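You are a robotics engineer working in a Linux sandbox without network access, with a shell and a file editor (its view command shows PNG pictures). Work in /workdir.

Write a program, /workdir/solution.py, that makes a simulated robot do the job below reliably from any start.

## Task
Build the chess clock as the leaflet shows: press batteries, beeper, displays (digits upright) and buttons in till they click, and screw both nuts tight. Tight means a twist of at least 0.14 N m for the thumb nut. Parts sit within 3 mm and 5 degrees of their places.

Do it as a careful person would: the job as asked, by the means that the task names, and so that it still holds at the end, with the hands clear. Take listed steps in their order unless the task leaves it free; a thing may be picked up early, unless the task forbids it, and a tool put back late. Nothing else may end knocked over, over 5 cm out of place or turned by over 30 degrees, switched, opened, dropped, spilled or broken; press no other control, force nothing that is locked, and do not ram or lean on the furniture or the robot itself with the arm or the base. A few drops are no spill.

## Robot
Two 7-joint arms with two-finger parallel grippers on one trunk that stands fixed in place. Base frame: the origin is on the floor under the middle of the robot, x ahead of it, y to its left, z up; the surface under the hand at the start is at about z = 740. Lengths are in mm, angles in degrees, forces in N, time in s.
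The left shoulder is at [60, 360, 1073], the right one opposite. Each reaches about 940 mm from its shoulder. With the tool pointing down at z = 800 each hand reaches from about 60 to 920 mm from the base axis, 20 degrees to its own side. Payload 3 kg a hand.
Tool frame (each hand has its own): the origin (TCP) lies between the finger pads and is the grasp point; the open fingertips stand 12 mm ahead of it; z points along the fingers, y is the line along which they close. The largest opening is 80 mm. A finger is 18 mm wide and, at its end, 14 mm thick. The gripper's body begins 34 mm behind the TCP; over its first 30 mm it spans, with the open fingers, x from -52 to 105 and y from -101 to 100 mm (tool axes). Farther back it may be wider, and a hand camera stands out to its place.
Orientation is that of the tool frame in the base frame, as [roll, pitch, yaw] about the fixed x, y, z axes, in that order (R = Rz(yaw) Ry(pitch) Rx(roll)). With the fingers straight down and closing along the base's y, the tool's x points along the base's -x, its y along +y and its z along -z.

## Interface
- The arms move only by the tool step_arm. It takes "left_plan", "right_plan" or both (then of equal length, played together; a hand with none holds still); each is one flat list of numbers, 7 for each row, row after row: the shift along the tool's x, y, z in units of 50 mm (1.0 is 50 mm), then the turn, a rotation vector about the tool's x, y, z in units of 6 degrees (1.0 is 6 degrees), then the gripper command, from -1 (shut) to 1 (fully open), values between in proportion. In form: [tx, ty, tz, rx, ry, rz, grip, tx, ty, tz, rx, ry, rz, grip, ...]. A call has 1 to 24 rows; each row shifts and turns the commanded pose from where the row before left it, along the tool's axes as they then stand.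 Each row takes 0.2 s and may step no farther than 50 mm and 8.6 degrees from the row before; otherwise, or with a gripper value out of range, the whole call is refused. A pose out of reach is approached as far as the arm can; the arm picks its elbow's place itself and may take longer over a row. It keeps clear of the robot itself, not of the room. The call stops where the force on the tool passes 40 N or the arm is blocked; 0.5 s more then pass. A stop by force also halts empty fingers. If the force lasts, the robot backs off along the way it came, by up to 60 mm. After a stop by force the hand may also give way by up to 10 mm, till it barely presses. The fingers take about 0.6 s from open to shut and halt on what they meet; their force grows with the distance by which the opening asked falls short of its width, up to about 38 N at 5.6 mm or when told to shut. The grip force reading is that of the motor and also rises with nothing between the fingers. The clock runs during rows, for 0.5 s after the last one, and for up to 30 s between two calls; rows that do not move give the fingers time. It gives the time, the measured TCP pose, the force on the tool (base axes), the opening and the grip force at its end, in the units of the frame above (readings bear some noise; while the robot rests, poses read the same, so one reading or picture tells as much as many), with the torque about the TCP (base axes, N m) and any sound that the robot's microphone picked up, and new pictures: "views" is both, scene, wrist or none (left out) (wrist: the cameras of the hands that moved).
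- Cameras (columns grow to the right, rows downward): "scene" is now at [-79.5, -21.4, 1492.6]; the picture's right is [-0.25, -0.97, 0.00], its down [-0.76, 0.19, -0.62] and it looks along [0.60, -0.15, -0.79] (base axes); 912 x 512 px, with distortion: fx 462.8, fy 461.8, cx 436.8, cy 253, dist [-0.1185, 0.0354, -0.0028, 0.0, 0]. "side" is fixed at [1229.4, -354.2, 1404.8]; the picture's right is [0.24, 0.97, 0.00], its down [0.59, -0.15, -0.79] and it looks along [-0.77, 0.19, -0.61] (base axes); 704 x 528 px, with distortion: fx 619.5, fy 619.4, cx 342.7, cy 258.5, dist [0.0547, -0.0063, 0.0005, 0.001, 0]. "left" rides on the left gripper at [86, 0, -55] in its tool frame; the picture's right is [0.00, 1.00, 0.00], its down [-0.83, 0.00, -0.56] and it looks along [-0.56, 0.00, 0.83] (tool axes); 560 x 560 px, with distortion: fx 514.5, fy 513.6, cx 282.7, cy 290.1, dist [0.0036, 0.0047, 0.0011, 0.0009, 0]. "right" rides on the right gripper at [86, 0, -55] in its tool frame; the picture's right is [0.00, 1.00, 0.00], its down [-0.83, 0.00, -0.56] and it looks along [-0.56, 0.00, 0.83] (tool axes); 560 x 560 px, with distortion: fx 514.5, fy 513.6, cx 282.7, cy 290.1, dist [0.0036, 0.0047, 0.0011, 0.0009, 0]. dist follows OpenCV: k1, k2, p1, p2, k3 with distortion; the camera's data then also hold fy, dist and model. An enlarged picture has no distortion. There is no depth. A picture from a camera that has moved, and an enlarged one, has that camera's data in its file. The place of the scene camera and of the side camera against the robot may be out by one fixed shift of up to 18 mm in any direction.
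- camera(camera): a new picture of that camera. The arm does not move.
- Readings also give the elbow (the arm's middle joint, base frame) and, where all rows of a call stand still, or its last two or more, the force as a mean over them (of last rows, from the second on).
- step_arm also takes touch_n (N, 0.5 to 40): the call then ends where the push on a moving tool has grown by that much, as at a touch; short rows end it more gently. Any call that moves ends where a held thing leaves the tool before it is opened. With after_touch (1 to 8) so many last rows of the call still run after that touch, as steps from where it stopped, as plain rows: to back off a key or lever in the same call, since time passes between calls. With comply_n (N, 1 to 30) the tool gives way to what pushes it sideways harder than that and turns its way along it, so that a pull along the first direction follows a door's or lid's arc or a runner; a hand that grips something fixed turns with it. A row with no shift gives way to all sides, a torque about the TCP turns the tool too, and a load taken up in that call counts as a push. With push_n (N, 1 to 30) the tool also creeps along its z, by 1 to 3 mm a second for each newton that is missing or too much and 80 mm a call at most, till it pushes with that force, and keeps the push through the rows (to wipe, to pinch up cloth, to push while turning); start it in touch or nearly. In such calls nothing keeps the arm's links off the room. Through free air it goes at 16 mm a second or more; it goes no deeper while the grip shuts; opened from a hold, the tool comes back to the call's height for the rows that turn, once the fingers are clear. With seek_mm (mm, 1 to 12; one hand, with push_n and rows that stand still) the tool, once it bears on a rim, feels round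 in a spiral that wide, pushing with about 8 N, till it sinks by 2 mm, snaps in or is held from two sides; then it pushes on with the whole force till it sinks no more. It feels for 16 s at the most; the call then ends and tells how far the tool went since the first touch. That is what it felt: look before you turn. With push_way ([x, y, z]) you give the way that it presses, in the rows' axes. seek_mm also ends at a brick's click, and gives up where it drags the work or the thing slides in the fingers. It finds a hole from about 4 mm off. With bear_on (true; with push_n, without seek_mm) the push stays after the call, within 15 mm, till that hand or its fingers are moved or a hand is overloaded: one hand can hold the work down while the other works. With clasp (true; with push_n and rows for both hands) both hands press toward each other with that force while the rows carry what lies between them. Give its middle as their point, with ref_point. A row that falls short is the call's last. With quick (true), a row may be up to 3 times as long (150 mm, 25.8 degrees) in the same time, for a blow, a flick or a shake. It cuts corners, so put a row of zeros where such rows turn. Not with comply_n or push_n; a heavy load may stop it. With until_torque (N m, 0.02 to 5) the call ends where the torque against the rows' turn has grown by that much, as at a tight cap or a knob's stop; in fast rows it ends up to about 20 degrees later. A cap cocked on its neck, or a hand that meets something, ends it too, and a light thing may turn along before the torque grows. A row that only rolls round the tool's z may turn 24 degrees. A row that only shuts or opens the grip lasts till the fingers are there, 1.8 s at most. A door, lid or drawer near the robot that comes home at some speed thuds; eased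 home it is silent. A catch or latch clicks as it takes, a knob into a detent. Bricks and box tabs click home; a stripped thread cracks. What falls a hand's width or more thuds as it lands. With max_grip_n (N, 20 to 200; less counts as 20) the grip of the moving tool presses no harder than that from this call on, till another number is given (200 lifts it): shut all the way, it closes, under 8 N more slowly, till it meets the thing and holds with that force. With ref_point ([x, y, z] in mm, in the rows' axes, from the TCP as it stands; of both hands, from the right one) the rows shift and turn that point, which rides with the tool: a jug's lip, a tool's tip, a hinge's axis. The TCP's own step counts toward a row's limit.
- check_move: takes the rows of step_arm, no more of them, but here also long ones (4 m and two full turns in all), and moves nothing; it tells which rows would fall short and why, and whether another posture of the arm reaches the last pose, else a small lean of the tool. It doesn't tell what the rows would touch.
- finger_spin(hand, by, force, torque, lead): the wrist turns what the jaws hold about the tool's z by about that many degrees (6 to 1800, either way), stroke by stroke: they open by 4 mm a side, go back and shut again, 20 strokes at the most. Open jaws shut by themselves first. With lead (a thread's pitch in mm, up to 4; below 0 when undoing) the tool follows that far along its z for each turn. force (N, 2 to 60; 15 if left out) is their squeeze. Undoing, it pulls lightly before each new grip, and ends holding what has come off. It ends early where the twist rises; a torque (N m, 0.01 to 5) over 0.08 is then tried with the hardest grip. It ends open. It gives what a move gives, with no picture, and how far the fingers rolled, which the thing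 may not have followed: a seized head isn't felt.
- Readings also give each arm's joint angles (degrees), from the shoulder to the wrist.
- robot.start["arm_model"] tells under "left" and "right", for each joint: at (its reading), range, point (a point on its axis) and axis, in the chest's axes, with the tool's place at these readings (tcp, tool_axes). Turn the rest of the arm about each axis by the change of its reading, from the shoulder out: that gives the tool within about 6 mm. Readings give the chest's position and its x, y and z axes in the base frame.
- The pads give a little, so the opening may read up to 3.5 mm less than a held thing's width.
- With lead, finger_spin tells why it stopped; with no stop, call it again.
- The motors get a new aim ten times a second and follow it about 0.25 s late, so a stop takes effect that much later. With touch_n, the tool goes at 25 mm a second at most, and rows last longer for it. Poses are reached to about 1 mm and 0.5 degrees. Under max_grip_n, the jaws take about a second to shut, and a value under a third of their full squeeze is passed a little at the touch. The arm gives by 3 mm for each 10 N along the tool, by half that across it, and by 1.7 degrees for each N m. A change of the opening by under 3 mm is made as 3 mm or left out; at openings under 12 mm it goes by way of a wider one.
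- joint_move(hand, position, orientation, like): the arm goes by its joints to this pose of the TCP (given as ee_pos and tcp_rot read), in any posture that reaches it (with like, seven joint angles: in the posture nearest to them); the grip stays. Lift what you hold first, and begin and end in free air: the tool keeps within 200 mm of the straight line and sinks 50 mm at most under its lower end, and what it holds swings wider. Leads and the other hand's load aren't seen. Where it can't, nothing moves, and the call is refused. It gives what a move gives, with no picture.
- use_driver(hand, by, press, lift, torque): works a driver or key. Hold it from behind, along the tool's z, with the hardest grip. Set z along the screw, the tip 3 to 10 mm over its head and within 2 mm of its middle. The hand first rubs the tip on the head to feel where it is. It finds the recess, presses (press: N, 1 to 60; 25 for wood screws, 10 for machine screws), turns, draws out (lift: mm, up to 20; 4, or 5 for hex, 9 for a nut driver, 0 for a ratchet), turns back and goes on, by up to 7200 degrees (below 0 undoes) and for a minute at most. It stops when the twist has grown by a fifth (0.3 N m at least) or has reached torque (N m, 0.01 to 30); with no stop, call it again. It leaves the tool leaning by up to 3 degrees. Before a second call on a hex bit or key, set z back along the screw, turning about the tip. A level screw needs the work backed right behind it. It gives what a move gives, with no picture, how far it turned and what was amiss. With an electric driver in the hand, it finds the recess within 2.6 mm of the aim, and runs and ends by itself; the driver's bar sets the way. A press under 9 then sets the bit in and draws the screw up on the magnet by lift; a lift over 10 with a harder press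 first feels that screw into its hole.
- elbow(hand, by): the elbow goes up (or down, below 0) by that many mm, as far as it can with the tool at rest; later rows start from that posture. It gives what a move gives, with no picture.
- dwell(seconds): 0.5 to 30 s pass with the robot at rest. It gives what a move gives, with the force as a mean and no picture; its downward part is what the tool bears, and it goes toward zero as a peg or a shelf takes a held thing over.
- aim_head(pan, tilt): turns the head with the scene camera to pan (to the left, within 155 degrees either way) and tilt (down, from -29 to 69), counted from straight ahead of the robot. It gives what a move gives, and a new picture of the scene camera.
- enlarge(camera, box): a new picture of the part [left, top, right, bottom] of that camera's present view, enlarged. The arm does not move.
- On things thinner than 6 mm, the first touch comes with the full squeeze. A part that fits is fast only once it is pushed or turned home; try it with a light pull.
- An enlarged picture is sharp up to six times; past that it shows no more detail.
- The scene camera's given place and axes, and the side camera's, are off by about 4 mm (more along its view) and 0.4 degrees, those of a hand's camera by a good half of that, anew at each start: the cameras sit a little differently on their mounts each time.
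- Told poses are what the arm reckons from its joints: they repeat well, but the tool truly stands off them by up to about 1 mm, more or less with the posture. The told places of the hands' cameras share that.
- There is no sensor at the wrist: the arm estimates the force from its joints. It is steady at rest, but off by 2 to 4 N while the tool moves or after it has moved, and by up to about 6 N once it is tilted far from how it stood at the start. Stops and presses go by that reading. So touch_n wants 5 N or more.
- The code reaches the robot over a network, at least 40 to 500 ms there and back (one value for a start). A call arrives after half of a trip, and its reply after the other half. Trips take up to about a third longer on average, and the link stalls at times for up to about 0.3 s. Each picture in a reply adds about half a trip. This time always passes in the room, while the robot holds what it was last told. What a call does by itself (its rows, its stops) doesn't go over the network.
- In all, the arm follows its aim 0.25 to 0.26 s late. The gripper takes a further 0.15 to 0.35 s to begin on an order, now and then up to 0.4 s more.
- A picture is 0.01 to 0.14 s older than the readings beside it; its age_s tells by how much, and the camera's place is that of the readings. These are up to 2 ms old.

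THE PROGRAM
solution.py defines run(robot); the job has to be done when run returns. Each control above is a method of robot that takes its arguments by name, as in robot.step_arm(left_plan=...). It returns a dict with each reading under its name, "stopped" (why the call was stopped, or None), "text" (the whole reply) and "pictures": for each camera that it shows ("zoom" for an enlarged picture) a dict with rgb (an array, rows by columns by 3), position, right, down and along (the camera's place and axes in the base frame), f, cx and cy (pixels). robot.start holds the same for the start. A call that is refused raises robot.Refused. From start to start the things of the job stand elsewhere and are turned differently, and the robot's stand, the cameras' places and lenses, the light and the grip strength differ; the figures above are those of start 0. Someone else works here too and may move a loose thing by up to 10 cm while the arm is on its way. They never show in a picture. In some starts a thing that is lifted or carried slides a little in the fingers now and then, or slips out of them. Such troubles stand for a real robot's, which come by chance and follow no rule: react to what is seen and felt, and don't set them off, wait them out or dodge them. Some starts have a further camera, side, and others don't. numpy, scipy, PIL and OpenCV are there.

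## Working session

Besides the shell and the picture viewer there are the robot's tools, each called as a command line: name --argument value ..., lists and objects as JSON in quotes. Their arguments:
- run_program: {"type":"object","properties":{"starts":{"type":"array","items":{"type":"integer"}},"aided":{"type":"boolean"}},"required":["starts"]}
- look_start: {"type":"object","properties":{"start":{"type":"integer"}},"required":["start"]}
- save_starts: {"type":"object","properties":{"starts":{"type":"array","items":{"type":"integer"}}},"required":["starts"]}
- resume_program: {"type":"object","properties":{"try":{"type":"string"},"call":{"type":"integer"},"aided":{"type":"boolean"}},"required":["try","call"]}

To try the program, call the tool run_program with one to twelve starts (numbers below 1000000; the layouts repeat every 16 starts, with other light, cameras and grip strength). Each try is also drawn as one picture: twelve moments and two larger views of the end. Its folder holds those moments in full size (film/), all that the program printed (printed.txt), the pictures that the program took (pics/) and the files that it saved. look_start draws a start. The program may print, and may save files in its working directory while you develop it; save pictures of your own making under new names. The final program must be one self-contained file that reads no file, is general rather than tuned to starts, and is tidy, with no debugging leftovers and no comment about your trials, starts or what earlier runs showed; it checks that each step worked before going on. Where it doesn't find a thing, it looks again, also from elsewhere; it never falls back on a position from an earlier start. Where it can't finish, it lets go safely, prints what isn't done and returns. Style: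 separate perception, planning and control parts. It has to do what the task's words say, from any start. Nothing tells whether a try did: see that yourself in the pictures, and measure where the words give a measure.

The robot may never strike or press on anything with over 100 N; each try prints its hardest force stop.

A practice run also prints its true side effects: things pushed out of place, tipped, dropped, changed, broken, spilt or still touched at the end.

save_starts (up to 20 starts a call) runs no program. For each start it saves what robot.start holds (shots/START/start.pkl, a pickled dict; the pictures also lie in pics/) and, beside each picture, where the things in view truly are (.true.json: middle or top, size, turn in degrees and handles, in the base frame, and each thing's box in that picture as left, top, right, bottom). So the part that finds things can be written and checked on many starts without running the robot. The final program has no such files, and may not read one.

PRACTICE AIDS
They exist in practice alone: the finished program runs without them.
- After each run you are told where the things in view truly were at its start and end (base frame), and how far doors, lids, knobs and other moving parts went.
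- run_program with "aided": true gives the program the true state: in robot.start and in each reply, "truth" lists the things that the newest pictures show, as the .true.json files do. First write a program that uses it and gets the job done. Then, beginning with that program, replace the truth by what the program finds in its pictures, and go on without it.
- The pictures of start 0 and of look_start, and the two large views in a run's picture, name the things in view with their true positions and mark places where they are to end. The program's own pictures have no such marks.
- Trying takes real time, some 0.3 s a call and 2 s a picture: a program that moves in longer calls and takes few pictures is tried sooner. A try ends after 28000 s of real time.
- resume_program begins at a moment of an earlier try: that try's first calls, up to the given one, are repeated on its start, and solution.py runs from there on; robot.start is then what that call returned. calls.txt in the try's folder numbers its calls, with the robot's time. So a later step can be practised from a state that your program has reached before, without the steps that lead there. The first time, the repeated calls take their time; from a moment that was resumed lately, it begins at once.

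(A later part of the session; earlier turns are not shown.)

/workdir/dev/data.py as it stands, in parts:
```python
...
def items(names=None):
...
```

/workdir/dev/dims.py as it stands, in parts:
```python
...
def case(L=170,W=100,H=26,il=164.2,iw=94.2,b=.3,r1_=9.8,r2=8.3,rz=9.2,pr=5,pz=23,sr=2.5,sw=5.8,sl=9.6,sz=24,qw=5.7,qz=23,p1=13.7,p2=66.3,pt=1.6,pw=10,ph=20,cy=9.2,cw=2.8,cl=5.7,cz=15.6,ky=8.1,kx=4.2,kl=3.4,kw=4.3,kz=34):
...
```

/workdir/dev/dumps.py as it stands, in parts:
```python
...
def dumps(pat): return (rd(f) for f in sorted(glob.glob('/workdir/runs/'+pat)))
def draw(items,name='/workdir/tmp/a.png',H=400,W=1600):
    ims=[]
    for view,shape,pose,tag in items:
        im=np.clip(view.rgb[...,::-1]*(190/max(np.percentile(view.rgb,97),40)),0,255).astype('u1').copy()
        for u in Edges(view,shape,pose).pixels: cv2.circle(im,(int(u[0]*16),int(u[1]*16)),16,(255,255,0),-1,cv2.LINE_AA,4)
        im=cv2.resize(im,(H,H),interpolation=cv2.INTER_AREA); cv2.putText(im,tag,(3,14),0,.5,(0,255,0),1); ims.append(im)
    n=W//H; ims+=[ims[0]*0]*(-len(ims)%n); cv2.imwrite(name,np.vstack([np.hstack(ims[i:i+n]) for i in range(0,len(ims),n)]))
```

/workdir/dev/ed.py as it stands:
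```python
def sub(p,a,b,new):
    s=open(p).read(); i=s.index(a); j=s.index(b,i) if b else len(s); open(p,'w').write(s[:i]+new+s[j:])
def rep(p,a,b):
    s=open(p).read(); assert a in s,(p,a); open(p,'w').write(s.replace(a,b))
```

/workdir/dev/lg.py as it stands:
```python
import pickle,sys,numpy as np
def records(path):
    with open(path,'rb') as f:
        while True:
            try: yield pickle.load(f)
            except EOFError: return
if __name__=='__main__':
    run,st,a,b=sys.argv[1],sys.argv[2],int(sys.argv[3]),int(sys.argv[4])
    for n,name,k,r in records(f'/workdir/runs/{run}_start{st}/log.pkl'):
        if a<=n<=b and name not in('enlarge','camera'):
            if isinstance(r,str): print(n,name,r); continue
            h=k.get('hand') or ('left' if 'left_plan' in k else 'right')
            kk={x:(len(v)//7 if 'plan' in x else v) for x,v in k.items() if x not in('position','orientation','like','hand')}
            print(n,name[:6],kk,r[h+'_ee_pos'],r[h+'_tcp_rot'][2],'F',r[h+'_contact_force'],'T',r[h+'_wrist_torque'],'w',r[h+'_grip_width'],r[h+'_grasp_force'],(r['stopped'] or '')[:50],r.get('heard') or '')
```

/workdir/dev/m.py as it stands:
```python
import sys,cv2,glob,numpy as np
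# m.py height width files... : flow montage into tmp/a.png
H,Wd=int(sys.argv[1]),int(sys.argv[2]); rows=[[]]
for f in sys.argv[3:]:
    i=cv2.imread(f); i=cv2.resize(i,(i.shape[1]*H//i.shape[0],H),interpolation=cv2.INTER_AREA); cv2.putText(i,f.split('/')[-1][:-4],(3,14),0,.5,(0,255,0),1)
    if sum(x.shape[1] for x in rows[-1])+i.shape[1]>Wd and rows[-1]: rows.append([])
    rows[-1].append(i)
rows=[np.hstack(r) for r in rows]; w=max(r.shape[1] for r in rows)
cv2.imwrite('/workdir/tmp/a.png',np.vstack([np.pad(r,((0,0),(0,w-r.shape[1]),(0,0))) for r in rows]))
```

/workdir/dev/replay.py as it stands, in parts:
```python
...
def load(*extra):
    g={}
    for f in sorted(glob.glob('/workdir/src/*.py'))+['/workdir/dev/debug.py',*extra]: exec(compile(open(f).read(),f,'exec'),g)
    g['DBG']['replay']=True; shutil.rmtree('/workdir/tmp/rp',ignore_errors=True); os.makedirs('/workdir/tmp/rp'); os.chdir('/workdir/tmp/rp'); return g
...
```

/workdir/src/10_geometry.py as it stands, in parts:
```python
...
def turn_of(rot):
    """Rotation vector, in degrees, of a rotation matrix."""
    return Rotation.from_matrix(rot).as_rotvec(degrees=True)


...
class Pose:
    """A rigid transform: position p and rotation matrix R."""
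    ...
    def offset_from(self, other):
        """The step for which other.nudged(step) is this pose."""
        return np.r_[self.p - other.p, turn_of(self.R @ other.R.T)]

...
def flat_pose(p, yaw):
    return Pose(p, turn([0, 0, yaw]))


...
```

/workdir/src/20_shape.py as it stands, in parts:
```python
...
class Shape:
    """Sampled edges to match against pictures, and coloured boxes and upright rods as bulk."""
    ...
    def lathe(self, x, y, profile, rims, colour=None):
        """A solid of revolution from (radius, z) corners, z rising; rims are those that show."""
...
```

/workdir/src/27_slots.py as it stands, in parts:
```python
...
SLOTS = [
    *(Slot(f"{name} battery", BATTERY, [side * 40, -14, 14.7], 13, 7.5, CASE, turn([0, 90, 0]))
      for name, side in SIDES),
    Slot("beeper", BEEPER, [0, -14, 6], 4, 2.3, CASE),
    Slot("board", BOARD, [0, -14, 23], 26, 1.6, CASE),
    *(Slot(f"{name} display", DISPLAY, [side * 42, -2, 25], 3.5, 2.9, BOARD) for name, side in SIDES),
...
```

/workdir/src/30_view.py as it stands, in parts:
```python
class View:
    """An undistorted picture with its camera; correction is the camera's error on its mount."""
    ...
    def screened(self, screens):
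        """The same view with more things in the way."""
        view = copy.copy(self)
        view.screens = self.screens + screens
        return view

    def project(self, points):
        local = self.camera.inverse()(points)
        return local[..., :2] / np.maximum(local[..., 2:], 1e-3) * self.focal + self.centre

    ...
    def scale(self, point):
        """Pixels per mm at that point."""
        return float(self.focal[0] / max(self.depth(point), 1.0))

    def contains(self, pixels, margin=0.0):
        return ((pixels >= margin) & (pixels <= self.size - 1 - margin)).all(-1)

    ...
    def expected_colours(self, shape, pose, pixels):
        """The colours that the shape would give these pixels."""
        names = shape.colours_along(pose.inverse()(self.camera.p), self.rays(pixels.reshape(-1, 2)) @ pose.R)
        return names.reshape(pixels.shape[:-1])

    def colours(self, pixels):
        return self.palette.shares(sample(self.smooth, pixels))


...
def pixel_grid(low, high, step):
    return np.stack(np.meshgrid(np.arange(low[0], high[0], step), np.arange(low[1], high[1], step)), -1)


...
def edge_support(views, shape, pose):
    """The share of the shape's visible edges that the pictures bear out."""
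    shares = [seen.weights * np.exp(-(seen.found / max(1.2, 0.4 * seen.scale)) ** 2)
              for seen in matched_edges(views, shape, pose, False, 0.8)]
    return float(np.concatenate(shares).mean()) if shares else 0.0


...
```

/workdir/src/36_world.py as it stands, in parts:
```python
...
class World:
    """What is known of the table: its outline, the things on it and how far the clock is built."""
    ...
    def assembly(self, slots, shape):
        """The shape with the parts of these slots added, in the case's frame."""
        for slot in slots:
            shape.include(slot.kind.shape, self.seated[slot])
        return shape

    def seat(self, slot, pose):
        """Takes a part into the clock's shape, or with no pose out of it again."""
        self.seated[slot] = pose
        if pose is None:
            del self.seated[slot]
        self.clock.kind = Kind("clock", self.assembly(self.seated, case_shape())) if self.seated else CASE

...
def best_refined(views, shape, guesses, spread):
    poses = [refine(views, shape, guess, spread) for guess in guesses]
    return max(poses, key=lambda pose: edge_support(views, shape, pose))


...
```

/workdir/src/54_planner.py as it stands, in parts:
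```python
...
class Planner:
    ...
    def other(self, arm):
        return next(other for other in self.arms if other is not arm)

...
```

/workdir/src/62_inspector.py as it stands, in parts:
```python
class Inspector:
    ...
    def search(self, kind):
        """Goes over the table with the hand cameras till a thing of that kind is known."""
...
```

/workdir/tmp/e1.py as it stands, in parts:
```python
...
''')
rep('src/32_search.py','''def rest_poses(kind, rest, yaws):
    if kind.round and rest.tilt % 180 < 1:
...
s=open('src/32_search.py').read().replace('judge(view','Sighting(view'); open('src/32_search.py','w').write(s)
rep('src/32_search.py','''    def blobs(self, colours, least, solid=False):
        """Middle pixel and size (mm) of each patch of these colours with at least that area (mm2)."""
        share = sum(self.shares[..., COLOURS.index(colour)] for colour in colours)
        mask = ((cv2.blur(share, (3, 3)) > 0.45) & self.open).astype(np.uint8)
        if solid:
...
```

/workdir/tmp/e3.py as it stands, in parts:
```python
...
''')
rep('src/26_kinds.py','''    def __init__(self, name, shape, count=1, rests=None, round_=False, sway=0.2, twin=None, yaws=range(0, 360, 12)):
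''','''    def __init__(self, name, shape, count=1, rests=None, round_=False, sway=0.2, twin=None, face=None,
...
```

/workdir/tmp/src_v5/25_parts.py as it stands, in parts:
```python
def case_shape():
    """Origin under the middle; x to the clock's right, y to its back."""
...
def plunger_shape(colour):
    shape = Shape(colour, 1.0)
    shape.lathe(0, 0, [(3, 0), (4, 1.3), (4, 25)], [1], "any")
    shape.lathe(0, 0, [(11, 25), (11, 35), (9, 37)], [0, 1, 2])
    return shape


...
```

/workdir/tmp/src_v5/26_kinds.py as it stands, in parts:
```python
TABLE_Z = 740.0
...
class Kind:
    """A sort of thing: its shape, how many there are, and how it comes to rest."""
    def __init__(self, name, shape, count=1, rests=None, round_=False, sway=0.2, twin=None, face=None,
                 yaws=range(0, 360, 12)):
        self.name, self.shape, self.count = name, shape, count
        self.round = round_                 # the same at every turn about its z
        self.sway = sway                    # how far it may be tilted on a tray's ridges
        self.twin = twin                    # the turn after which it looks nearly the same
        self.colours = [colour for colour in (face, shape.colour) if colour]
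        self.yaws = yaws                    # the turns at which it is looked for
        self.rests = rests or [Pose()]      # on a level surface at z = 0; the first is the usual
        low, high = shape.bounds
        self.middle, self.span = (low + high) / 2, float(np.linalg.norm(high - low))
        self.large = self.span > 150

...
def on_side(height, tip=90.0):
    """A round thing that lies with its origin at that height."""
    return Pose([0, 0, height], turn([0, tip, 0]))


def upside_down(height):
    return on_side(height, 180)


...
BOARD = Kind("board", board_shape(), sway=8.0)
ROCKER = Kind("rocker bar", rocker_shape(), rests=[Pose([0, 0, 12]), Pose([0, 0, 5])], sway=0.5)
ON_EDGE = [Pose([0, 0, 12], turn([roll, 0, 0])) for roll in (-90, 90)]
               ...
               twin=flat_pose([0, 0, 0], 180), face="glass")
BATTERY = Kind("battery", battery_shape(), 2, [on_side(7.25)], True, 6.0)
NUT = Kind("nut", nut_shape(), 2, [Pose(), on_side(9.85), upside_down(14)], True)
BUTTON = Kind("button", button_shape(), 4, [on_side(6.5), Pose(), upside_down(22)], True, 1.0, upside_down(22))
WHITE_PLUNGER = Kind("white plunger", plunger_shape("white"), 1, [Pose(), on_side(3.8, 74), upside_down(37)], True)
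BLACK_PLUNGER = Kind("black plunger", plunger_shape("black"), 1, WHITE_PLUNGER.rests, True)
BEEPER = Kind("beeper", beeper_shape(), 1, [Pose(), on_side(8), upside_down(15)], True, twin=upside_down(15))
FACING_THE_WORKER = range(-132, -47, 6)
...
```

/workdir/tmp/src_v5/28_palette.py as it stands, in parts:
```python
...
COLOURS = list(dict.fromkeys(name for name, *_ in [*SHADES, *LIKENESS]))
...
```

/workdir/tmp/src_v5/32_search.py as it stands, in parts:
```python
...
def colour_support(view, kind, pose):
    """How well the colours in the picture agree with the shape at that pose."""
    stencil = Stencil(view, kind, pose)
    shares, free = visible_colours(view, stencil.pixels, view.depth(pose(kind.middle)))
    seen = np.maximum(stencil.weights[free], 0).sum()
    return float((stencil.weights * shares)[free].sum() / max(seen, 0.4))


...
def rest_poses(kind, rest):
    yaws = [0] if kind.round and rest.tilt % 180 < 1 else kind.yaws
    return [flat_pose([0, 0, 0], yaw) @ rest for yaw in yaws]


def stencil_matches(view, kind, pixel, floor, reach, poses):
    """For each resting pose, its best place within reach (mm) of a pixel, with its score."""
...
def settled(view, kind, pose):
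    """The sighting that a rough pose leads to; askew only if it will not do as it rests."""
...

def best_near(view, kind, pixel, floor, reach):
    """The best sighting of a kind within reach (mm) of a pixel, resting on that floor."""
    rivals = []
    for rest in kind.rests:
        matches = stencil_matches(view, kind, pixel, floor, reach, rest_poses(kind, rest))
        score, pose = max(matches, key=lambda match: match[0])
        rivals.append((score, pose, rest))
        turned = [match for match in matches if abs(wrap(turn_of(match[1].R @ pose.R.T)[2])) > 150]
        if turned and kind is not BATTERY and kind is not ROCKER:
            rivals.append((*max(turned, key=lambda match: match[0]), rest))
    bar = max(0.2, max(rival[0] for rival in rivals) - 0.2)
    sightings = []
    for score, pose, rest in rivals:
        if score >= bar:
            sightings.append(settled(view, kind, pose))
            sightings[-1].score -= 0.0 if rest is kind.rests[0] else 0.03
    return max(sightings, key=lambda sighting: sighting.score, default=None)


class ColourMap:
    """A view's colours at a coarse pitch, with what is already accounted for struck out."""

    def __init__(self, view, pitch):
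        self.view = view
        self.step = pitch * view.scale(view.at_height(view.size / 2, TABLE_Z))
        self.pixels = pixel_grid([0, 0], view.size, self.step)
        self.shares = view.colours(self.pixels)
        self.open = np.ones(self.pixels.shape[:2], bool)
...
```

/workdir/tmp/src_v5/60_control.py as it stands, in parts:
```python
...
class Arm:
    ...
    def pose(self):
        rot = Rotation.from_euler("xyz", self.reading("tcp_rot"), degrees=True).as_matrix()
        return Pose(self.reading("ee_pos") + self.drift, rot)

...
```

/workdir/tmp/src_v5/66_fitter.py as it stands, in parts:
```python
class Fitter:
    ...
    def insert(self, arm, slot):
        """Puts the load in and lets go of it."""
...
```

```bash
cd /workdir/runs/041_start56/pics; python /workdir/dev/m.py 280 1400 1048_right.png 1050_zoom.png 1055_zoom.png 1057_zoom.png 1059_zoom.png 1062_zoom.png 1072_zoom.png 1076_zoom.png 1078_zoom.png 1080_zoom.png 1096_zoom.png 1097_zoom.png 1099_zoom.png 1100_zoom.png 1110_zoom.png 1112_zoom.png 1127_zoom.png 1129_zoom.png 1131_zoom.png 1144_zoom.png; cat 1110_zoom.json | head -c 600
```

```text
{"position": [567.2, -47.7, 952.5], "right": [-0.9999, -0.0117, -0.0017], "down": [-0.0106, 0.8261, 0.5634], "along": [-0.0052, 0.5634, -0.8261], "f": 596.2, "cx": 327.9, "cy": 262.5, "age_s": 0.129}
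```

View /workdir/tmp/a.png

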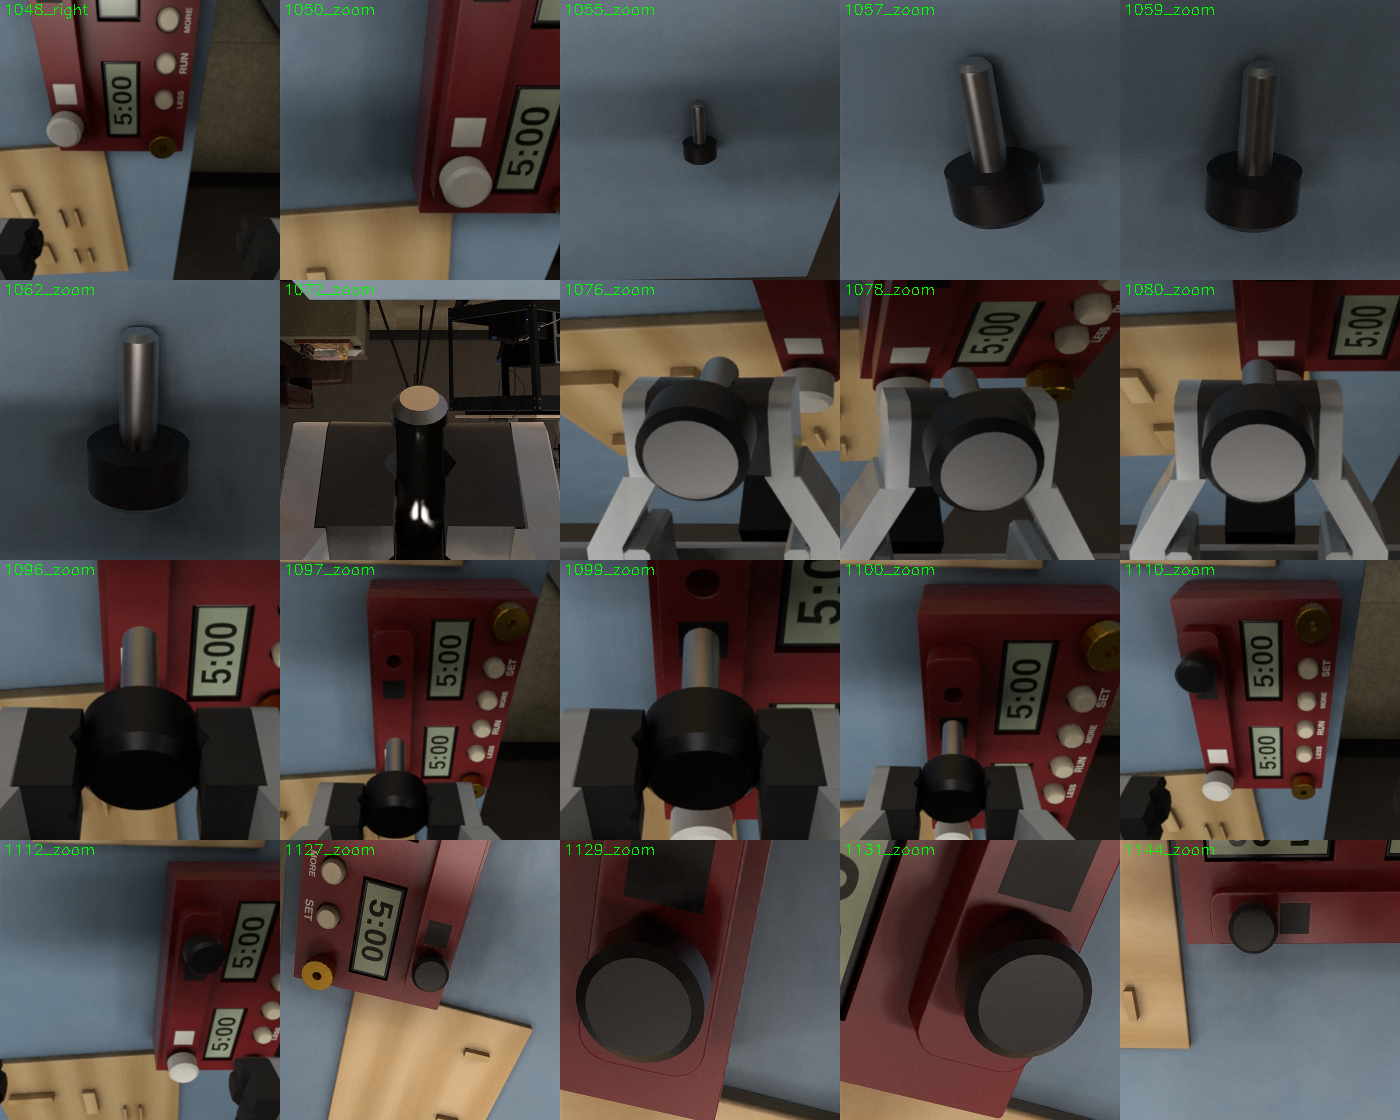

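```bash
cd /workdir/runs/041_start50; grep -n "aim_head" calls.txt | cut -c1-40 | tr '\n' ';'; echo; ls pics | grep scene.png | tr '\n' ' '; ls pics | grep png | sort -n | awk -F_ '$1>=715 && $1<1010' | tr '\n' ' '
```

```text
5:5 9.8 s aim_head;46:46 91.8 s aim_head;228:228 393.4 s aim_head;769:769 1242.3 s aim_head;786:786 1269.4 s aim_head;808:808 1307.8 s aim_head;833:833 1350.5 s aim_head;855:855 1386.0 s aim_head;882:882 1433.3 s aim_head;904:904 1470.9 s aim_head;929:929 1513.7 s aim_head;
000_scene.png 006_scene.png 056_scene.png 261_scene.png 823_scene.png 840_scene.png 862_scene.png 887_scene.png 909_scene.png 936_scene.png 958_scene.png 983_scene.png 722_zoom.png 729_zoom.png 731_zoom.png 733_zoom.png 736_zoom.png 745_zoom.png 749_zoom.png 751_zoom.png 753_zoom.png 769_zoom.png 770_zoom.png 772_zoom.png 773_left.png 786_zoom.png 788_zoom.png 790_zoom.png 793_zoom.png 803_right.png 804_zoom.png 806_right.png 807_right.png 817_right.png 819_right.png 823_scene.png 824_zoom.png 825_zoom.png 826_zoom.png 827_zoom.png 828_zoom.png 829_zoom.png 832_zoom.png 834_zoom.png 836_zoom.png 840_scene.png 841_zoom.png 842_zoom.png 843_zoom.png 844_zoom.png 845_zoom.png 846_zoom.png 849_zoom.png 851_zoom.png 853_zoom.png 862_scene.png 863_zoom.png 864_zoom.png 865_zoom.png 866_zoom.png 867_zoom.png 868_zoom.png 871_right.png 874_zoom.png 876_zoom.png 878_zoom.png 887_scene.png 888_zoom.png 889_zoom.png 890_zoom.png 891_zoom.png 892_zoom.png 893_zoom.png 896_zoom.png 898_zoom.png 900_zoom.png 909_scene.png 910_zoom.png 911_zoom.png 912_zoom.png 913_zoom.png 914_zoom.png 915_zoom.png 918_right.png 923_zoom.png 925_zoom.png 927_zoom.png 936_scene.png 937_zoom.png 938_zoom.png 939_zoom.png 940_zoom.png 941_zoom.png 942_zoom.png 945_zoom.png 947_zoom.png 949_zoom.png 958_scene.png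 959_zoom.png 960_zoom.png 961_zoom.png 962_zoom.png 963_zoom.png 964_zoom.png 967_right.png 970_zoom.png 972_zoom.png 974_zoom.png 983_scene.png 984_zoom.png 985_zoom.png 986_zoom.png 987_zoom.png 988_zoom.png 989_zoom.png 992_zoom.png 994_zoom.png 996_zoom.png 999_zoom.png 1008_right.png 1009_right.png 
```

```bash
cd /workdir/runs/041_start50/pics; python /workdir/dev/m.py 280 1400 803_right.png 806_right.png 807_right.png 817_right.png 819_right.png 834_zoom.png 836_zoom.png 851_zoom.png 876_zoom.png 878_zoom.png 898_zoom.png 925_zoom.png 947_zoom.png 972_zoom.png 994_zoom.png 996_zoom.png 999_zoom.png 1008_right.png 1009_right.png; sed -n '753,766p' ../calls.txt | cut -c1-100
```

```text
753 1214.4 s camera
754 1216.0 s step_arm
755 1218.0 s step_arm
756 1219.9 s step_arm
757 1223.5 s step_arm
758 1224.8 s step_arm
759 1226.5 s step_arm
760 1227.9 s step_arm
761 1229.0 s step_arm
762 1230.0 s step_arm
763 1230.2 s camera
764 1231.5 s step_arm
765 1231.6 s camera
766 1235.8 s dwell
```

View /workdir/tmp/a.png

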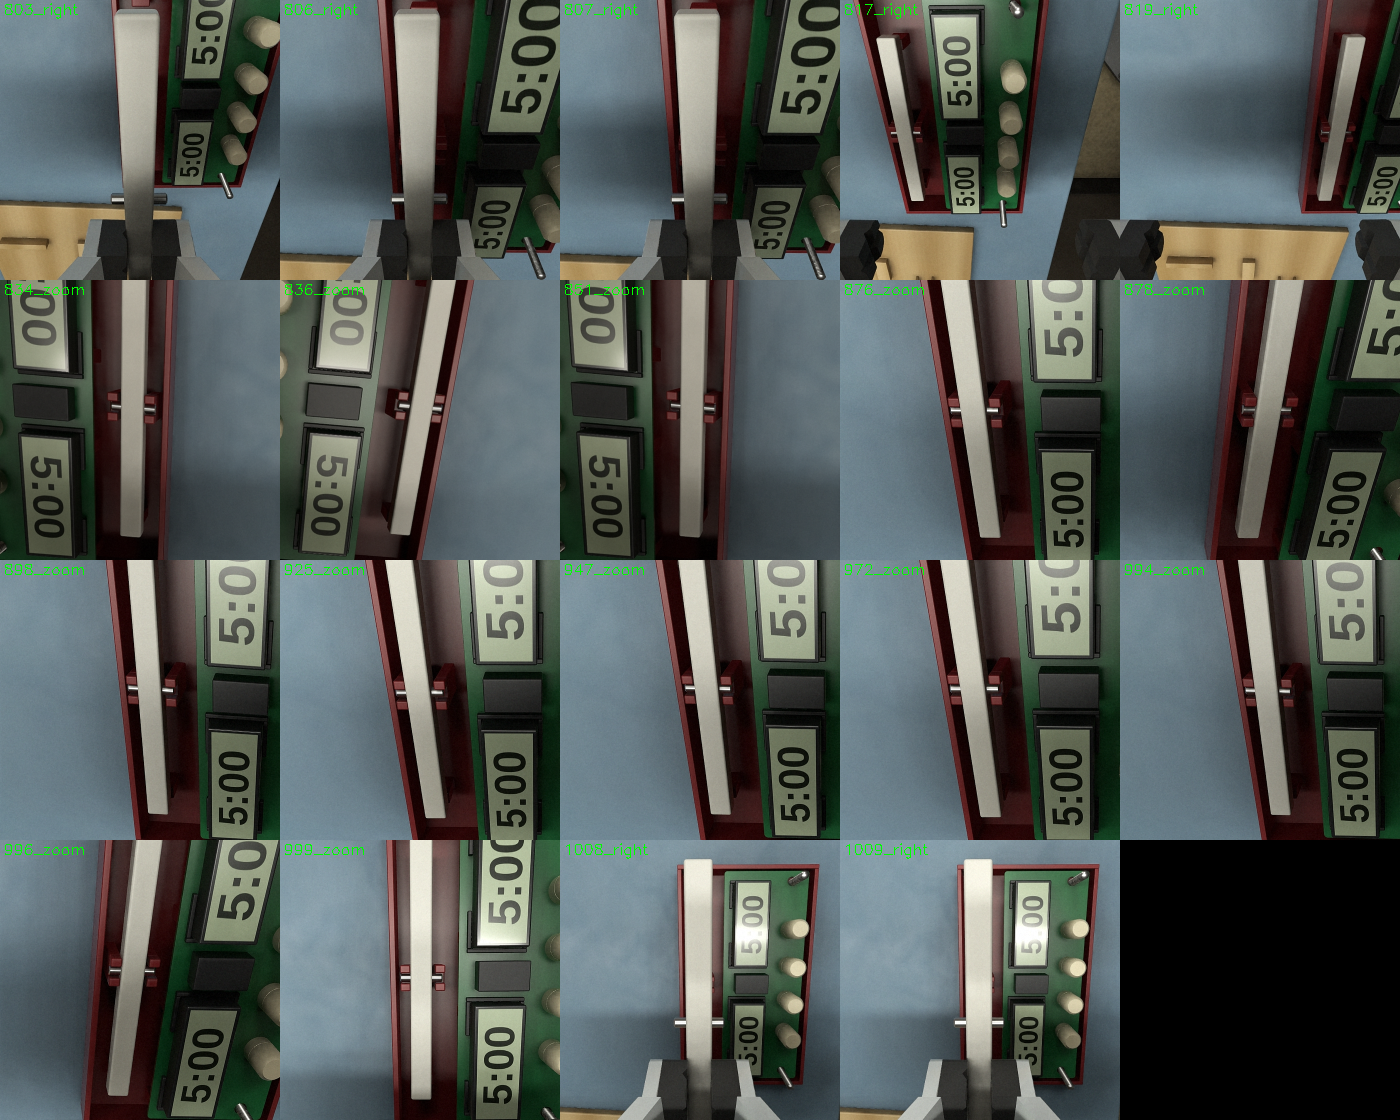

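```bash
cd /workdir; python - <<'E'
import re,glob,collections,numpy as np
R=collections.defaultdict(list)
for f in glob.glob('runs/03[12]_*/notes.txt')+glob.glob('runs/040_*/notes.txt'):
    for l in open(f):
        m=re.search(r' seat (.*?) \[(.*?)\] sup([\d.]+)',l)
        if m: R[re.sub(r'left |right | \d','',m[1])].append([float(x) for x in m[2].split(',')]+[float(m[3])])
for k,v in R.items():
    v=np.array(v); print(k,len(v),'xy max',np.sort(np.hypot(v[:,0],v[:,1]))[-3:].round(1),'z',v[:,2].min(),v[:,2].max(),'ang',np.sort(np.linalg.norm(v[:,3:6],axis=1))[-4:].round(1),'sup',np.sort(v[:,6])[:5],np.median(v[:,6]))
E
cat dev/dumps.py | head -40
```

```text
board 26 xy max [0.7 0.8 0.9] z -0.2 0.8 ang [0.5 0.5 0.5 0.7] sup [0.45 0.49 0.57 0.59 0.62] 0.705
rocker bar 25 xy max [1.3 1.6 1.8] z -1.3 0.5 ang [1.9 1.9 1.9 2.3] sup [0.68 0.71 0.72 0.72 0.73] 0.78
cover 25 xy max [0.2 0.3 0.5] z -0.1 0.2 ang [0.3 0.4 0.5 0.5] sup [0.52 0.61 0.67 0.69 0.73] 0.78
nut 50 xy max [1.2 1.2 1.3] z 1.0 4.1 ang [1.  1.  1.7 2. ] sup [0.55 0.56 0.58 0.59 0.61] 0.69
white plunger 25 xy max [0.8 0.9 0.9] z -1.5 -0.1 ang [1.  1.1 1.1 1.1] sup [0.57 0.61 0.61 0.69 0.72] 0.78
black plunger 25 xy max [1.  1.  1.3] z -1.2 0.6 ang [0.9 1.  1.  1.2] sup [0.33 0.36 0.43 0.44 0.44] 0.53
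display 5 xy max [0.9 0.9 1.1] z 1.3 2.3 ang [0.3 0.6 0.6 0.8] sup [0.72 0.73 0.73 0.76 0.76] 0.73
import sys,glob,pickle,time; sys.path.insert(0,'/workdir/dev'); from replay import load
g=load(); globals().update(g); import os; os.chdir('/workdir')
K={k.name:k for k in [CASE,LEAFLET,*TRAYS,*PARTS]}
def mkview(d):
    v=View.__new__(View); v.rgb=d['rgb']; v.focal,v.centre=d['focal'],d['centre']; v.size=np.array(v.rgb.shape[1::-1]); v.camera=Pose(*d['camera']); v.told=Pose(*d['told'])
    v.smooth=cv2.GaussianBlur(v.rgb.astype(np.float32),(0,0),0.8); v.palette=Palette.__new__(Palette); v.palette.cast=d['cast']
    v.screens=[(K[n].shape if isinstance(n,str) else fingers_shape(int(n)),Pose(p,R)) for n,p,R in d['screens'] if n!='clock']; return v
def rd(f):
    d=pickle.load(open(f,'rb')); d['views']=[mkview(v) for v in d['views']]
    for k in('pose','before'):
        if k in d: d[k]=Pose(*d[k])
    d['K']=K.get(d['kind']); d['f']=f; return d
def dumps(pat): return (rd(f) for f in sorted(glob.glob('/workdir/runs/'+pat)))
def draw(items,name='/workdir/tmp/a.png',H=400,W=1600):
    ims=[]
    for view,shape,pose,tag in items:
        im=np.clip(view.rgb[...,::-1]*(190/max(np.percentile(view.rgb,97),40)),0,255).astype('u1').copy()
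        for u in Edges(view,shape,pose).pixels: cv2.circle(im,(int(u[0]*16),int(u[1]*16)),16,(255,255,0),-1,cv2.LINE_AA,4)
        im=cv2.resize(im,(H,H),interpolation=cv2.INTER_AREA); cv2.putText(im,tag,(3,14),0,.5,(0,255,0),1); ims.append(im)
    n=W//H; ims+=[ims[0]*0]*(-len(ims)%n); cv2.imwrite(name,np.vstack([np.hstack(ims[i:i+n]) for i in range(0,len(ims),n)]))
```

```bash
cd /workdir/runs/041_start55; ls pics | grep scene.png | sort -n | tr '\n' ' '; echo; ls pics | grep png | sort -n | tail -42 | tr '\n' ' '
```

```text
000_scene.png 006_scene.png 098_scene.png 194_scene.png 1009_scene.png 1042_scene.png 1075_scene.png 
1045_zoom.png 1046_zoom.png 1047_zoom.png 1048_zoom.png 1049_zoom.png 1050_zoom.png 1051_zoom.png 1052_zoom.png 1053_zoom.png 1054_zoom.png 1057_zoom.png 1059_zoom.png 1061_zoom.png 1064_zoom.png 1075_scene.png 1076_zoom.png 1077_zoom.png 1078_zoom.png 1079_zoom.png 1080_zoom.png 1081_zoom.png 1082_zoom.png 1083_zoom.png 1084_zoom.png 1085_zoom.png 1086_zoom.png 1087_zoom.png 1090_left.png 1095_zoom.png 1097_zoom.png 1099_zoom.png 1102_zoom.png 1111_zoom.png 1115_zoom.png 1117_zoom.png 1119_zoom.png 1134_zoom.png 1135_left.png 1137_zoom.png 1138_left.png 1148_zoom.png 1150_left.png 
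```

```bash
cd /workdir/runs/041_start55/pics; python /workdir/dev/m.py 280 1400 $(ls | grep png | sort -n | awk -F_ '$1>=1022 && $1<=1041') 1057_zoom.png 1059_zoom.png 1061_zoom.png 1064_zoom.png 1095_zoom.png 1097_zoom.png 1099_zoom.png 1102_zoom.png 1111_zoom.png 1115_zoom.png 1119_zoom.png
```

```text
(no output)
```

View /workdir/tmp/a.png

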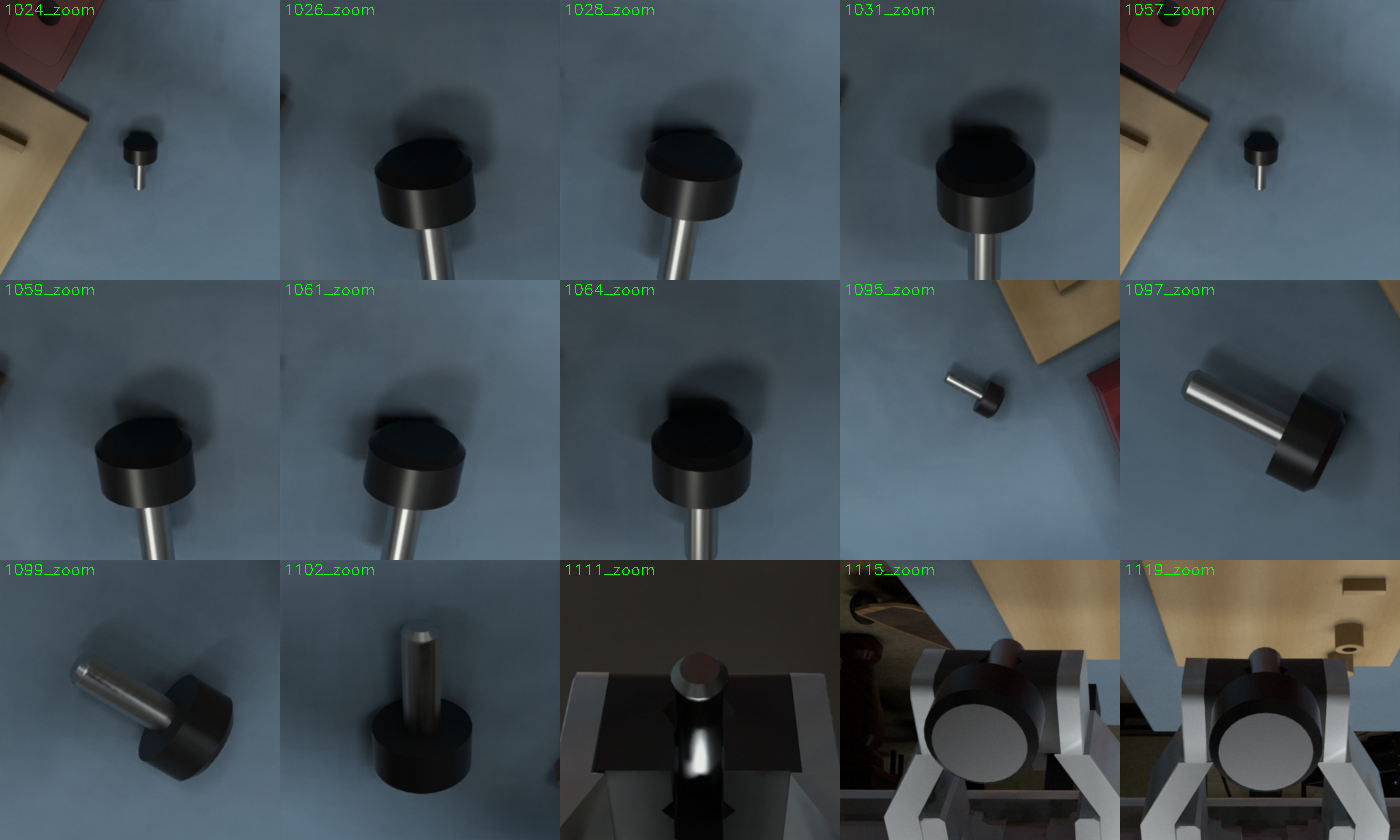

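```bash
cd /workdir; cat > dev/pics.py <<'E'
import sys,json,time; sys.path.insert(0,'/workdir/dev')
from dumps import *
def pic(run,name):
    p=json.load(open(f'/workdir/runs/{run}/pics/{name}.json')); p['rgb']=cv2.imread(f'/workdir/runs/{run}/pics/{name}.png')[...,::-1]; return p
def pview(run,name,like=None): return View(pic(run,name),None,like and View(pic(run,like)).palette)
E
cat > tmp/p1.py <<'E'
import sys; sys.path.insert(0,'dev')
from pics import *
items=[]
for run,n,px in (('041_start55','1024_zoom',(280,305)),('041_start55','1057_zoom',(280,305)),('041_start55','1095_zoom',(298,240)),('041_start56','1055_zoom',(280,300))):
    v=pview(run,n); k=BLACK_PLUNGER; px=np.array(px,float)
    t=time.time(); s=best_near(v,k,px,TABLE_Z,14); print(n,'best %.2f tilt %.0f'%(s.score,s.pose.tilt),'t %.1f'%(time.time()-t)); items.append((v,k.shape,s.pose,n))
    for rest in k.rests:
        M=stencil_matches(v,k,px,TABLE_Z,14,rest_poses(k,rest)); t=time.time()
        S=[settled(v,k,p) for _,p in M]
        print('  ',round(rest.tilt),'stencil',' '.join('%2.0f'%(100*m[0]) for m in M)); print('      settled',' '.join('%2.0f'%(100*x.score) for x in S),'t %.1f'%(time.time()-t))
        if len(S)>1: b=max(S,key=lambda x:x.score); items.append((v,k.shape,b.pose,'lying'))
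draw(items,H=350,W=1400)
E
python tmp/p1.py
```

```text
1024_zoom best 0.58 tilt 180 t 0.3
   0 stencil 71
      settled 41 t 0.0
   74 stencil 74 72 74 78 80 83 81 79 79 78 79 78 77 80 81 83 81 78 75 76 76 77 78 78 76 77 77 77 76 76
      settled 43 44 46 49 50 53 51 52 52 53 57 58 52 50 53 52 52 50 47 45 44 45 46 46 59 59 59 45 46 44 t 1.5
   180 stencil 86
      settled 61 t 0.1
1057_zoom best 0.58 tilt 180 t 0.3
   0 stencil 70
      settled 40 t 0.1
   74 stencil 73 71 74 78 81 82 80 79 78 78 79 78 77 79 81 82 82 78 75 76 75 77 78 79 76 77 78 77 76 75
      settled 43 45 46 49 50 53 53 51 52 53 55 57 52 51 52 52 52 51 47 45 44 45 46 46 59 59 59 45 46 45 t 1.4
   180 stencil 85
      settled 61 t 0.0
1095_zoom best 0.57 tilt 82 t 0.1
   0 stencil 53
      settled 33 t 0.0
   74 stencil 65 62 60 61 61 63 64 68 72 75 80 81 75 71 69 66 64 64 62 62 62 62 62 63 66 68 71 72 72 69
      settled 39 37 39 36 37 38 39 38 47 61 61 60 59 42 39 37 40 39 40 40 40 40 36 43 46 48 48 40 41 41 t 1.4
   180 stencil 55
      settled 36 t 0.0
1055_zoom best 0.71 tilt 74 t 0.2
   0 stencil 73
      settled 47 t 0.0
   74 stencil 72 72 74 77 74 76 78 81 80 78 78 77 78 76 74 75 75 77 78 77 77 74 74 74 74 75 77 79 76 73
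      settled 45 43 48 48 50 46 73 74 73 73 49 49 48 45 44 43 49 48 49 51 51 46 51 51 46 50 51 51 48 45 t 1.3
   180 stencil 79
      settled 50 t 0.0
```

```bash
cd /workdir; cat dev/surveys.py | head -50; cat > tmp/p2.py <<'E'
import sys; sys.path.insert(0,'dev')
from pics import *
stem=Shape('white',1.0); stem.lathe(0,0,[(3.5,2),(3.5,24)],[1],'cream'); stem.lathe(0,0,[(11.5,25),(11.5,37)],[1],'black')
def shares(v,pose):
    c=v.project(pose([0,0,15])); r=30*v.scale(pose.p); px=pixel_grid(c-r,c+r,r/60)
    m=(v.expected_colours(stem,pose,px)=='cream')&v.contains(px)
    return m.sum(),v.colours(px)[m].mean(0) if m.any() else None
print(COLOURS); L=[]
for d in dumps('0[34][0-2]_*/d*_m.pkl'):
    if 'plunger' in d['kind']:
        for v in d['views']:
            n,s=shares(v,d['pose'])
            if n>40: L.append((round(d['pose'].tilt),d['pose'].p[2],s))
for lying in (0,1):
    A=np.array([s for t,z,s in L if (t>30)==lying]); print(lying,len(A),A.mean(0).round(2),'\n  ',np.percentile(A[:,COLOURS.index('table')],[10,50,90]).round(2))
E
python tmp/p2.py
```

```text
"""Benchmark of World.survey on dumped surveys: surveys.py [pattern]"""
import sys; sys.path.insert(0,'/workdir/dev')
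import os; os.environ['OMP_NUM_THREADS']=os.environ['OPENBLAS_NUM_THREADS']='1'
from dumps import *
from lg import records
import multiprocessing as mp
cv2.setNumThreads(1)
NAMES={'circuit board':'board','clock cover':'cover','clock display':'display','push button':'button','thumb nut':'nut','clock case':'case'}
def truth_at(d,n):
    T=None
    for i,name,k,r in records(d+'/log.pkl'):
        if i>n: break
        if isinstance(r,dict) and r.get('truth') and name=='aim_head': T=r['truth']
    return T
def world_of(f):
    d=pickle.load(open(f,'rb')); V=[mkview(v) for v in d['views']]; W=World([])
    for n,p,R in d['seated']: W.seat(next(s for s in SLOTS if s.name==n),Pose(p,R))
    return W,V
def one(f):
    n=int(os.path.basename(f)[1:5]); T=truth_at(os.path.dirname(f),n); W,V=world_of(f); t0=time.time()
    RAW['survey'](W,*V); dt=time.time()-t0; out=[]
    C=next((np.array(t['centre']) for t in T if t['name']=='clock case'),None)
    left=[t for t in W.things if t.kind in PARTS]
    for t in T:
        k=NAMES.get(t['name'],t['name']); c=np.array(t['centre'])
        if k=='case':
            if W.clock.pose is None or np.linalg.norm(W.clock.centre[:2]-c[:2])>25: out.append('MISS case')
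            continue
        m=[x for x in left if x.kind.name==k and np.linalg.norm(x.centre[:2]-c[:2])<25]
        if m:
            x=min(m,key=lambda x:np.linalg.norm(x.centre-c)); left.remove(x)
            if k in('display','board','cover') and abs(x.pose.tilt-t['tilt'])>30: out.append(f'TILT {k}')
        elif not any(s.kind.name==k for s in W.seated) or np.linalg.norm(c[:2]-C[:2])>85: out.append(f'miss {k}{[int(v) for v in c]}')
    nuts=[x for x in left if x.kind is NUT]
    out+=[f'FALSE {x.kind.name}{[int(v) for v in x.centre]}' for x in left if x not in nuts[:1]]
    out+=[f'no {k.name}' for k in (LEAFLET,*TRAYS,NUT) if W.unseen(k)]
    for x in W.of_kind(*TRAYS):
        if abs(wrap(x.pose.yaw+90))>10: out.append(f'YAW {x.kind.name} {x.pose.yaw:.0f}')
    for x in W.of_kind(LEAFLET): out.append(f'#{x.pose.p[0]:.0f},{x.pose.p[1]:.0f},{x.pose.yaw:.0f}')
    return f,out,dt
def files():
    F=[]
    for d in sorted(glob.glob('/workdir/runs/03*_start*')):
        L=sorted(glob.glob(d+'/d*_survey.pkl')); F+=L[1:2]+L[2:][-1:]
    return F
if __name__=='__main__':
    F=[f for f in files() if len(sys.argv)<2 or sys.argv[1] in f]
    with mp.Pool(2) as p: R=p.map(one,F)
    for f,out,dt in R:
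        if any(o[0]!='#' for o in out): print(f[14:-11],'; '.join(out))
['table', 'wood', 'red', 'green', 'glass', 'black', 'orange', 'brass', 'cream', 'white', 'paper']
0 6 [0.65 0.15 0.   0.   0.06 0.08 0.   0.   0.09 0.1  0.26] 
   [0.12 0.87 0.96]
1 4 [0.22 0.03 0.01 0.   0.21 0.39 0.   0.01 0.26 0.33 0.64] 
   [0.   0.2  0.44]
```

```bash
cd /workdir; python - <<'E'
import sys; sys.path.insert(0,'dev')
from ed import rep,sub
rep('src/26_kinds.py','''                 yaws=range(0, 360, 12)):''','''                 yaws=range(0, 360, 12), apart=150):''')
rep('src/26_kinds.py','''        self.rests = rests or''','''        self.apart = apart                  # how far apart the turns lie between which only its edges decide
        self.rests = rests or''')
rep('src/26_kinds.py','''Pose([0, 0, 5])], sway=0.5)''','''Pose([0, 0, 5])], sway=0.5, apart=360)''')
rep('src/26_kinds.py','''[on_side(7.25)], True, 6.0)''','''[on_side(7.25)], True, 6.0, apart=360)''')
sub('src/26_kinds.py','WHITE_PLUNGER = Kind','BEEPER = Kind','''PLUNGER_RESTS = [Pose(), on_side(3.8, 74), upside_down(37)]
WHITE_PLUNGER = Kind("white plunger", plunger_shape("white"), 1, PLUNGER_RESTS, True, apart=20)
BLACK_PLUNGER = Kind("black plunger", plunger_shape("black"), 1, PLUNGER_RESTS, True, apart=20)
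''')
sub('src/32_search.py','def best_near(','class ColourMap','''def distinct(matches, apart):
    """The best matches whose turns lie more than that far apart."""
    kept = []
    for score, pose in sorted(matches, key=lambda match: -match[0]):
        if all(abs(turn_of(pose.R @ other.R.T)[2]) > apart for _, other in kept):
            kept.append((score, pose))
    return kept


def best_near(view, kind, pixel, floor, reach):
    """The best sighting of a kind within reach (mm) of a pixel, resting on that floor."""
    rivals = []
    for rank, rest in enumerate(kind.rests):
        matches = stencil_matches(view, kind, pixel, floor, reach, rest_poses(kind, rest))
        rivals += [(score, pose, 0.03 * min(rank, 2)) for score, pose in distinct(matches, kind.apart)]
    bar = max(0.2, max(rival[0] for rival in rivals) - 0.2)
    sightings = []
    for score, pose, rarity in rivals:
        if score >= bar:
            sightings.append(settled(view, kind, pose))
            sightings[-1].score -= rarity
    return max(sightings, key=lambda sighting: sighting.score, default=None)


''')
E
cat dev/ed.py; grep -n "PLUNGER\|BEEPER" src/26_kinds.py; python tmp/p1.py | grep best
cat > tmp/p3.py <<'E'
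import sys; sys.path.insert(0,'dev')
from pics import *
def test(run,names,like,case,slotname):
    W=World([]); slot=next(s for s in SLOTS if s.name==slotname)
    for s in SLOTS[:SLOTS.index(slot)+1]: W.seat(s,s.pose)
    W.clock.pose=flat_pose([*case[:2],740],case[2])
    for n in names:
        V=[pview(run,n,like)]; W.clock.pose=RAW['tracked'](W,V)
        place=W.clock.pose@slot.pose; rest=W.assembly([o for o in W.seated if o is not slot],case_shape())
        V=[v.screened([(rest,W.clock.pose)]) for v in V]
        P=best_refined(V,slot.kind.shape,[place],[1,1,1.5,1.5,1.5,1])
        print(n,r1(P.offset_from(place)),'edge %.2f colour %.2f'%(edge_support(V,slot.kind.shape,P),colour_support(V[0],slot.kind,P)))
test('041_start56',['1110_zoom','1112_zoom','1097_zoom','1100_zoom','1127_zoom','1144_zoom'],'1048_right',(581,87,-89),'black plunger')
test('041_start50',['817_right','819_right','807_right'],'803_right',(603,-31,-87),'rocker bar')
E
python tmp/p3.py
```

```text
def sub(p,a,b,new):
    s=open(p).read(); i=s.index(a); j=s.index(b,i) if b else len(s); open(p,'w').write(s[:i]+new+s[j:])
def rep(p,a,b):
    s=open(p).read(); assert a in s,(p,a); open(p,'w').write(s.replace(a,b))
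49:PLUNGER_RESTS = [Pose(), on_side(3.8, 74), upside_down(37)]
50:WHITE_PLUNGER = Kind("white plunger", plunger_shape("white"), 1, PLUNGER_RESTS, True, apart=20)
51:BLACK_PLUNGER = Kind("black plunger", plunger_shape("black"), 1, PLUNGER_RESTS, True, apart=20)
52:BEEPER = Kind("beeper", beeper_shape(), 1, [Pose(), on_side(8), upside_down(15)], True, twin=upside_down(15))
59:PARTS = [COVER, BOARD, ROCKER, DISPLAY, BATTERY, NUT, WHITE_PLUNGER, BUTTON, BLACK_PLUNGER, BEEPER]
1024_zoom best 0.56 tilt 89 t 0.7
1057_zoom best 0.56 tilt 89 t 0.8
1095_zoom best 0.58 tilt 84 t 0.6
1055_zoom best 0.71 tilt 74 t 0.6
1110_zoom [-0.0, 0.3, -0.1, -0.6, 0.3, -0.0] edge 0.43 colour 0.77
1112_zoom [0.5, 0.5, -0.2, -0.6, -0.5, -0.0] edge 0.40 colour 0.71
1097_zoom [-0.2, -0.6, -0.6, 0.9, -0.1, -0.0] edge 0.07 colour 0.03
1100_zoom [1.5, 0.5, 1.2, -0.7, 2.2, 0.0] edge 0.13 colour 0.08
1127_zoom [1.4, 1.2, 2.2, -1.7, 0.9, 0.0] edge 0.74 colour 0.56
1144_zoom [-0.5, 0.2, 3.7, 0.3, -0.4, -0.0] edge 0.77 colour 0.69
817_right [1.3, 0.3, 0.4, 0.0, -0.8, -0.4] edge 0.83 colour 0.74
819_right [0.8, -0.2, 1.4, -0.4, 1.6, -0.1] edge 0.88 colour 0.90
807_right [-0.8, -0.0, 0.1, 0.1, -0.1, 0.2] edge 0.41 colour 0.69
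```

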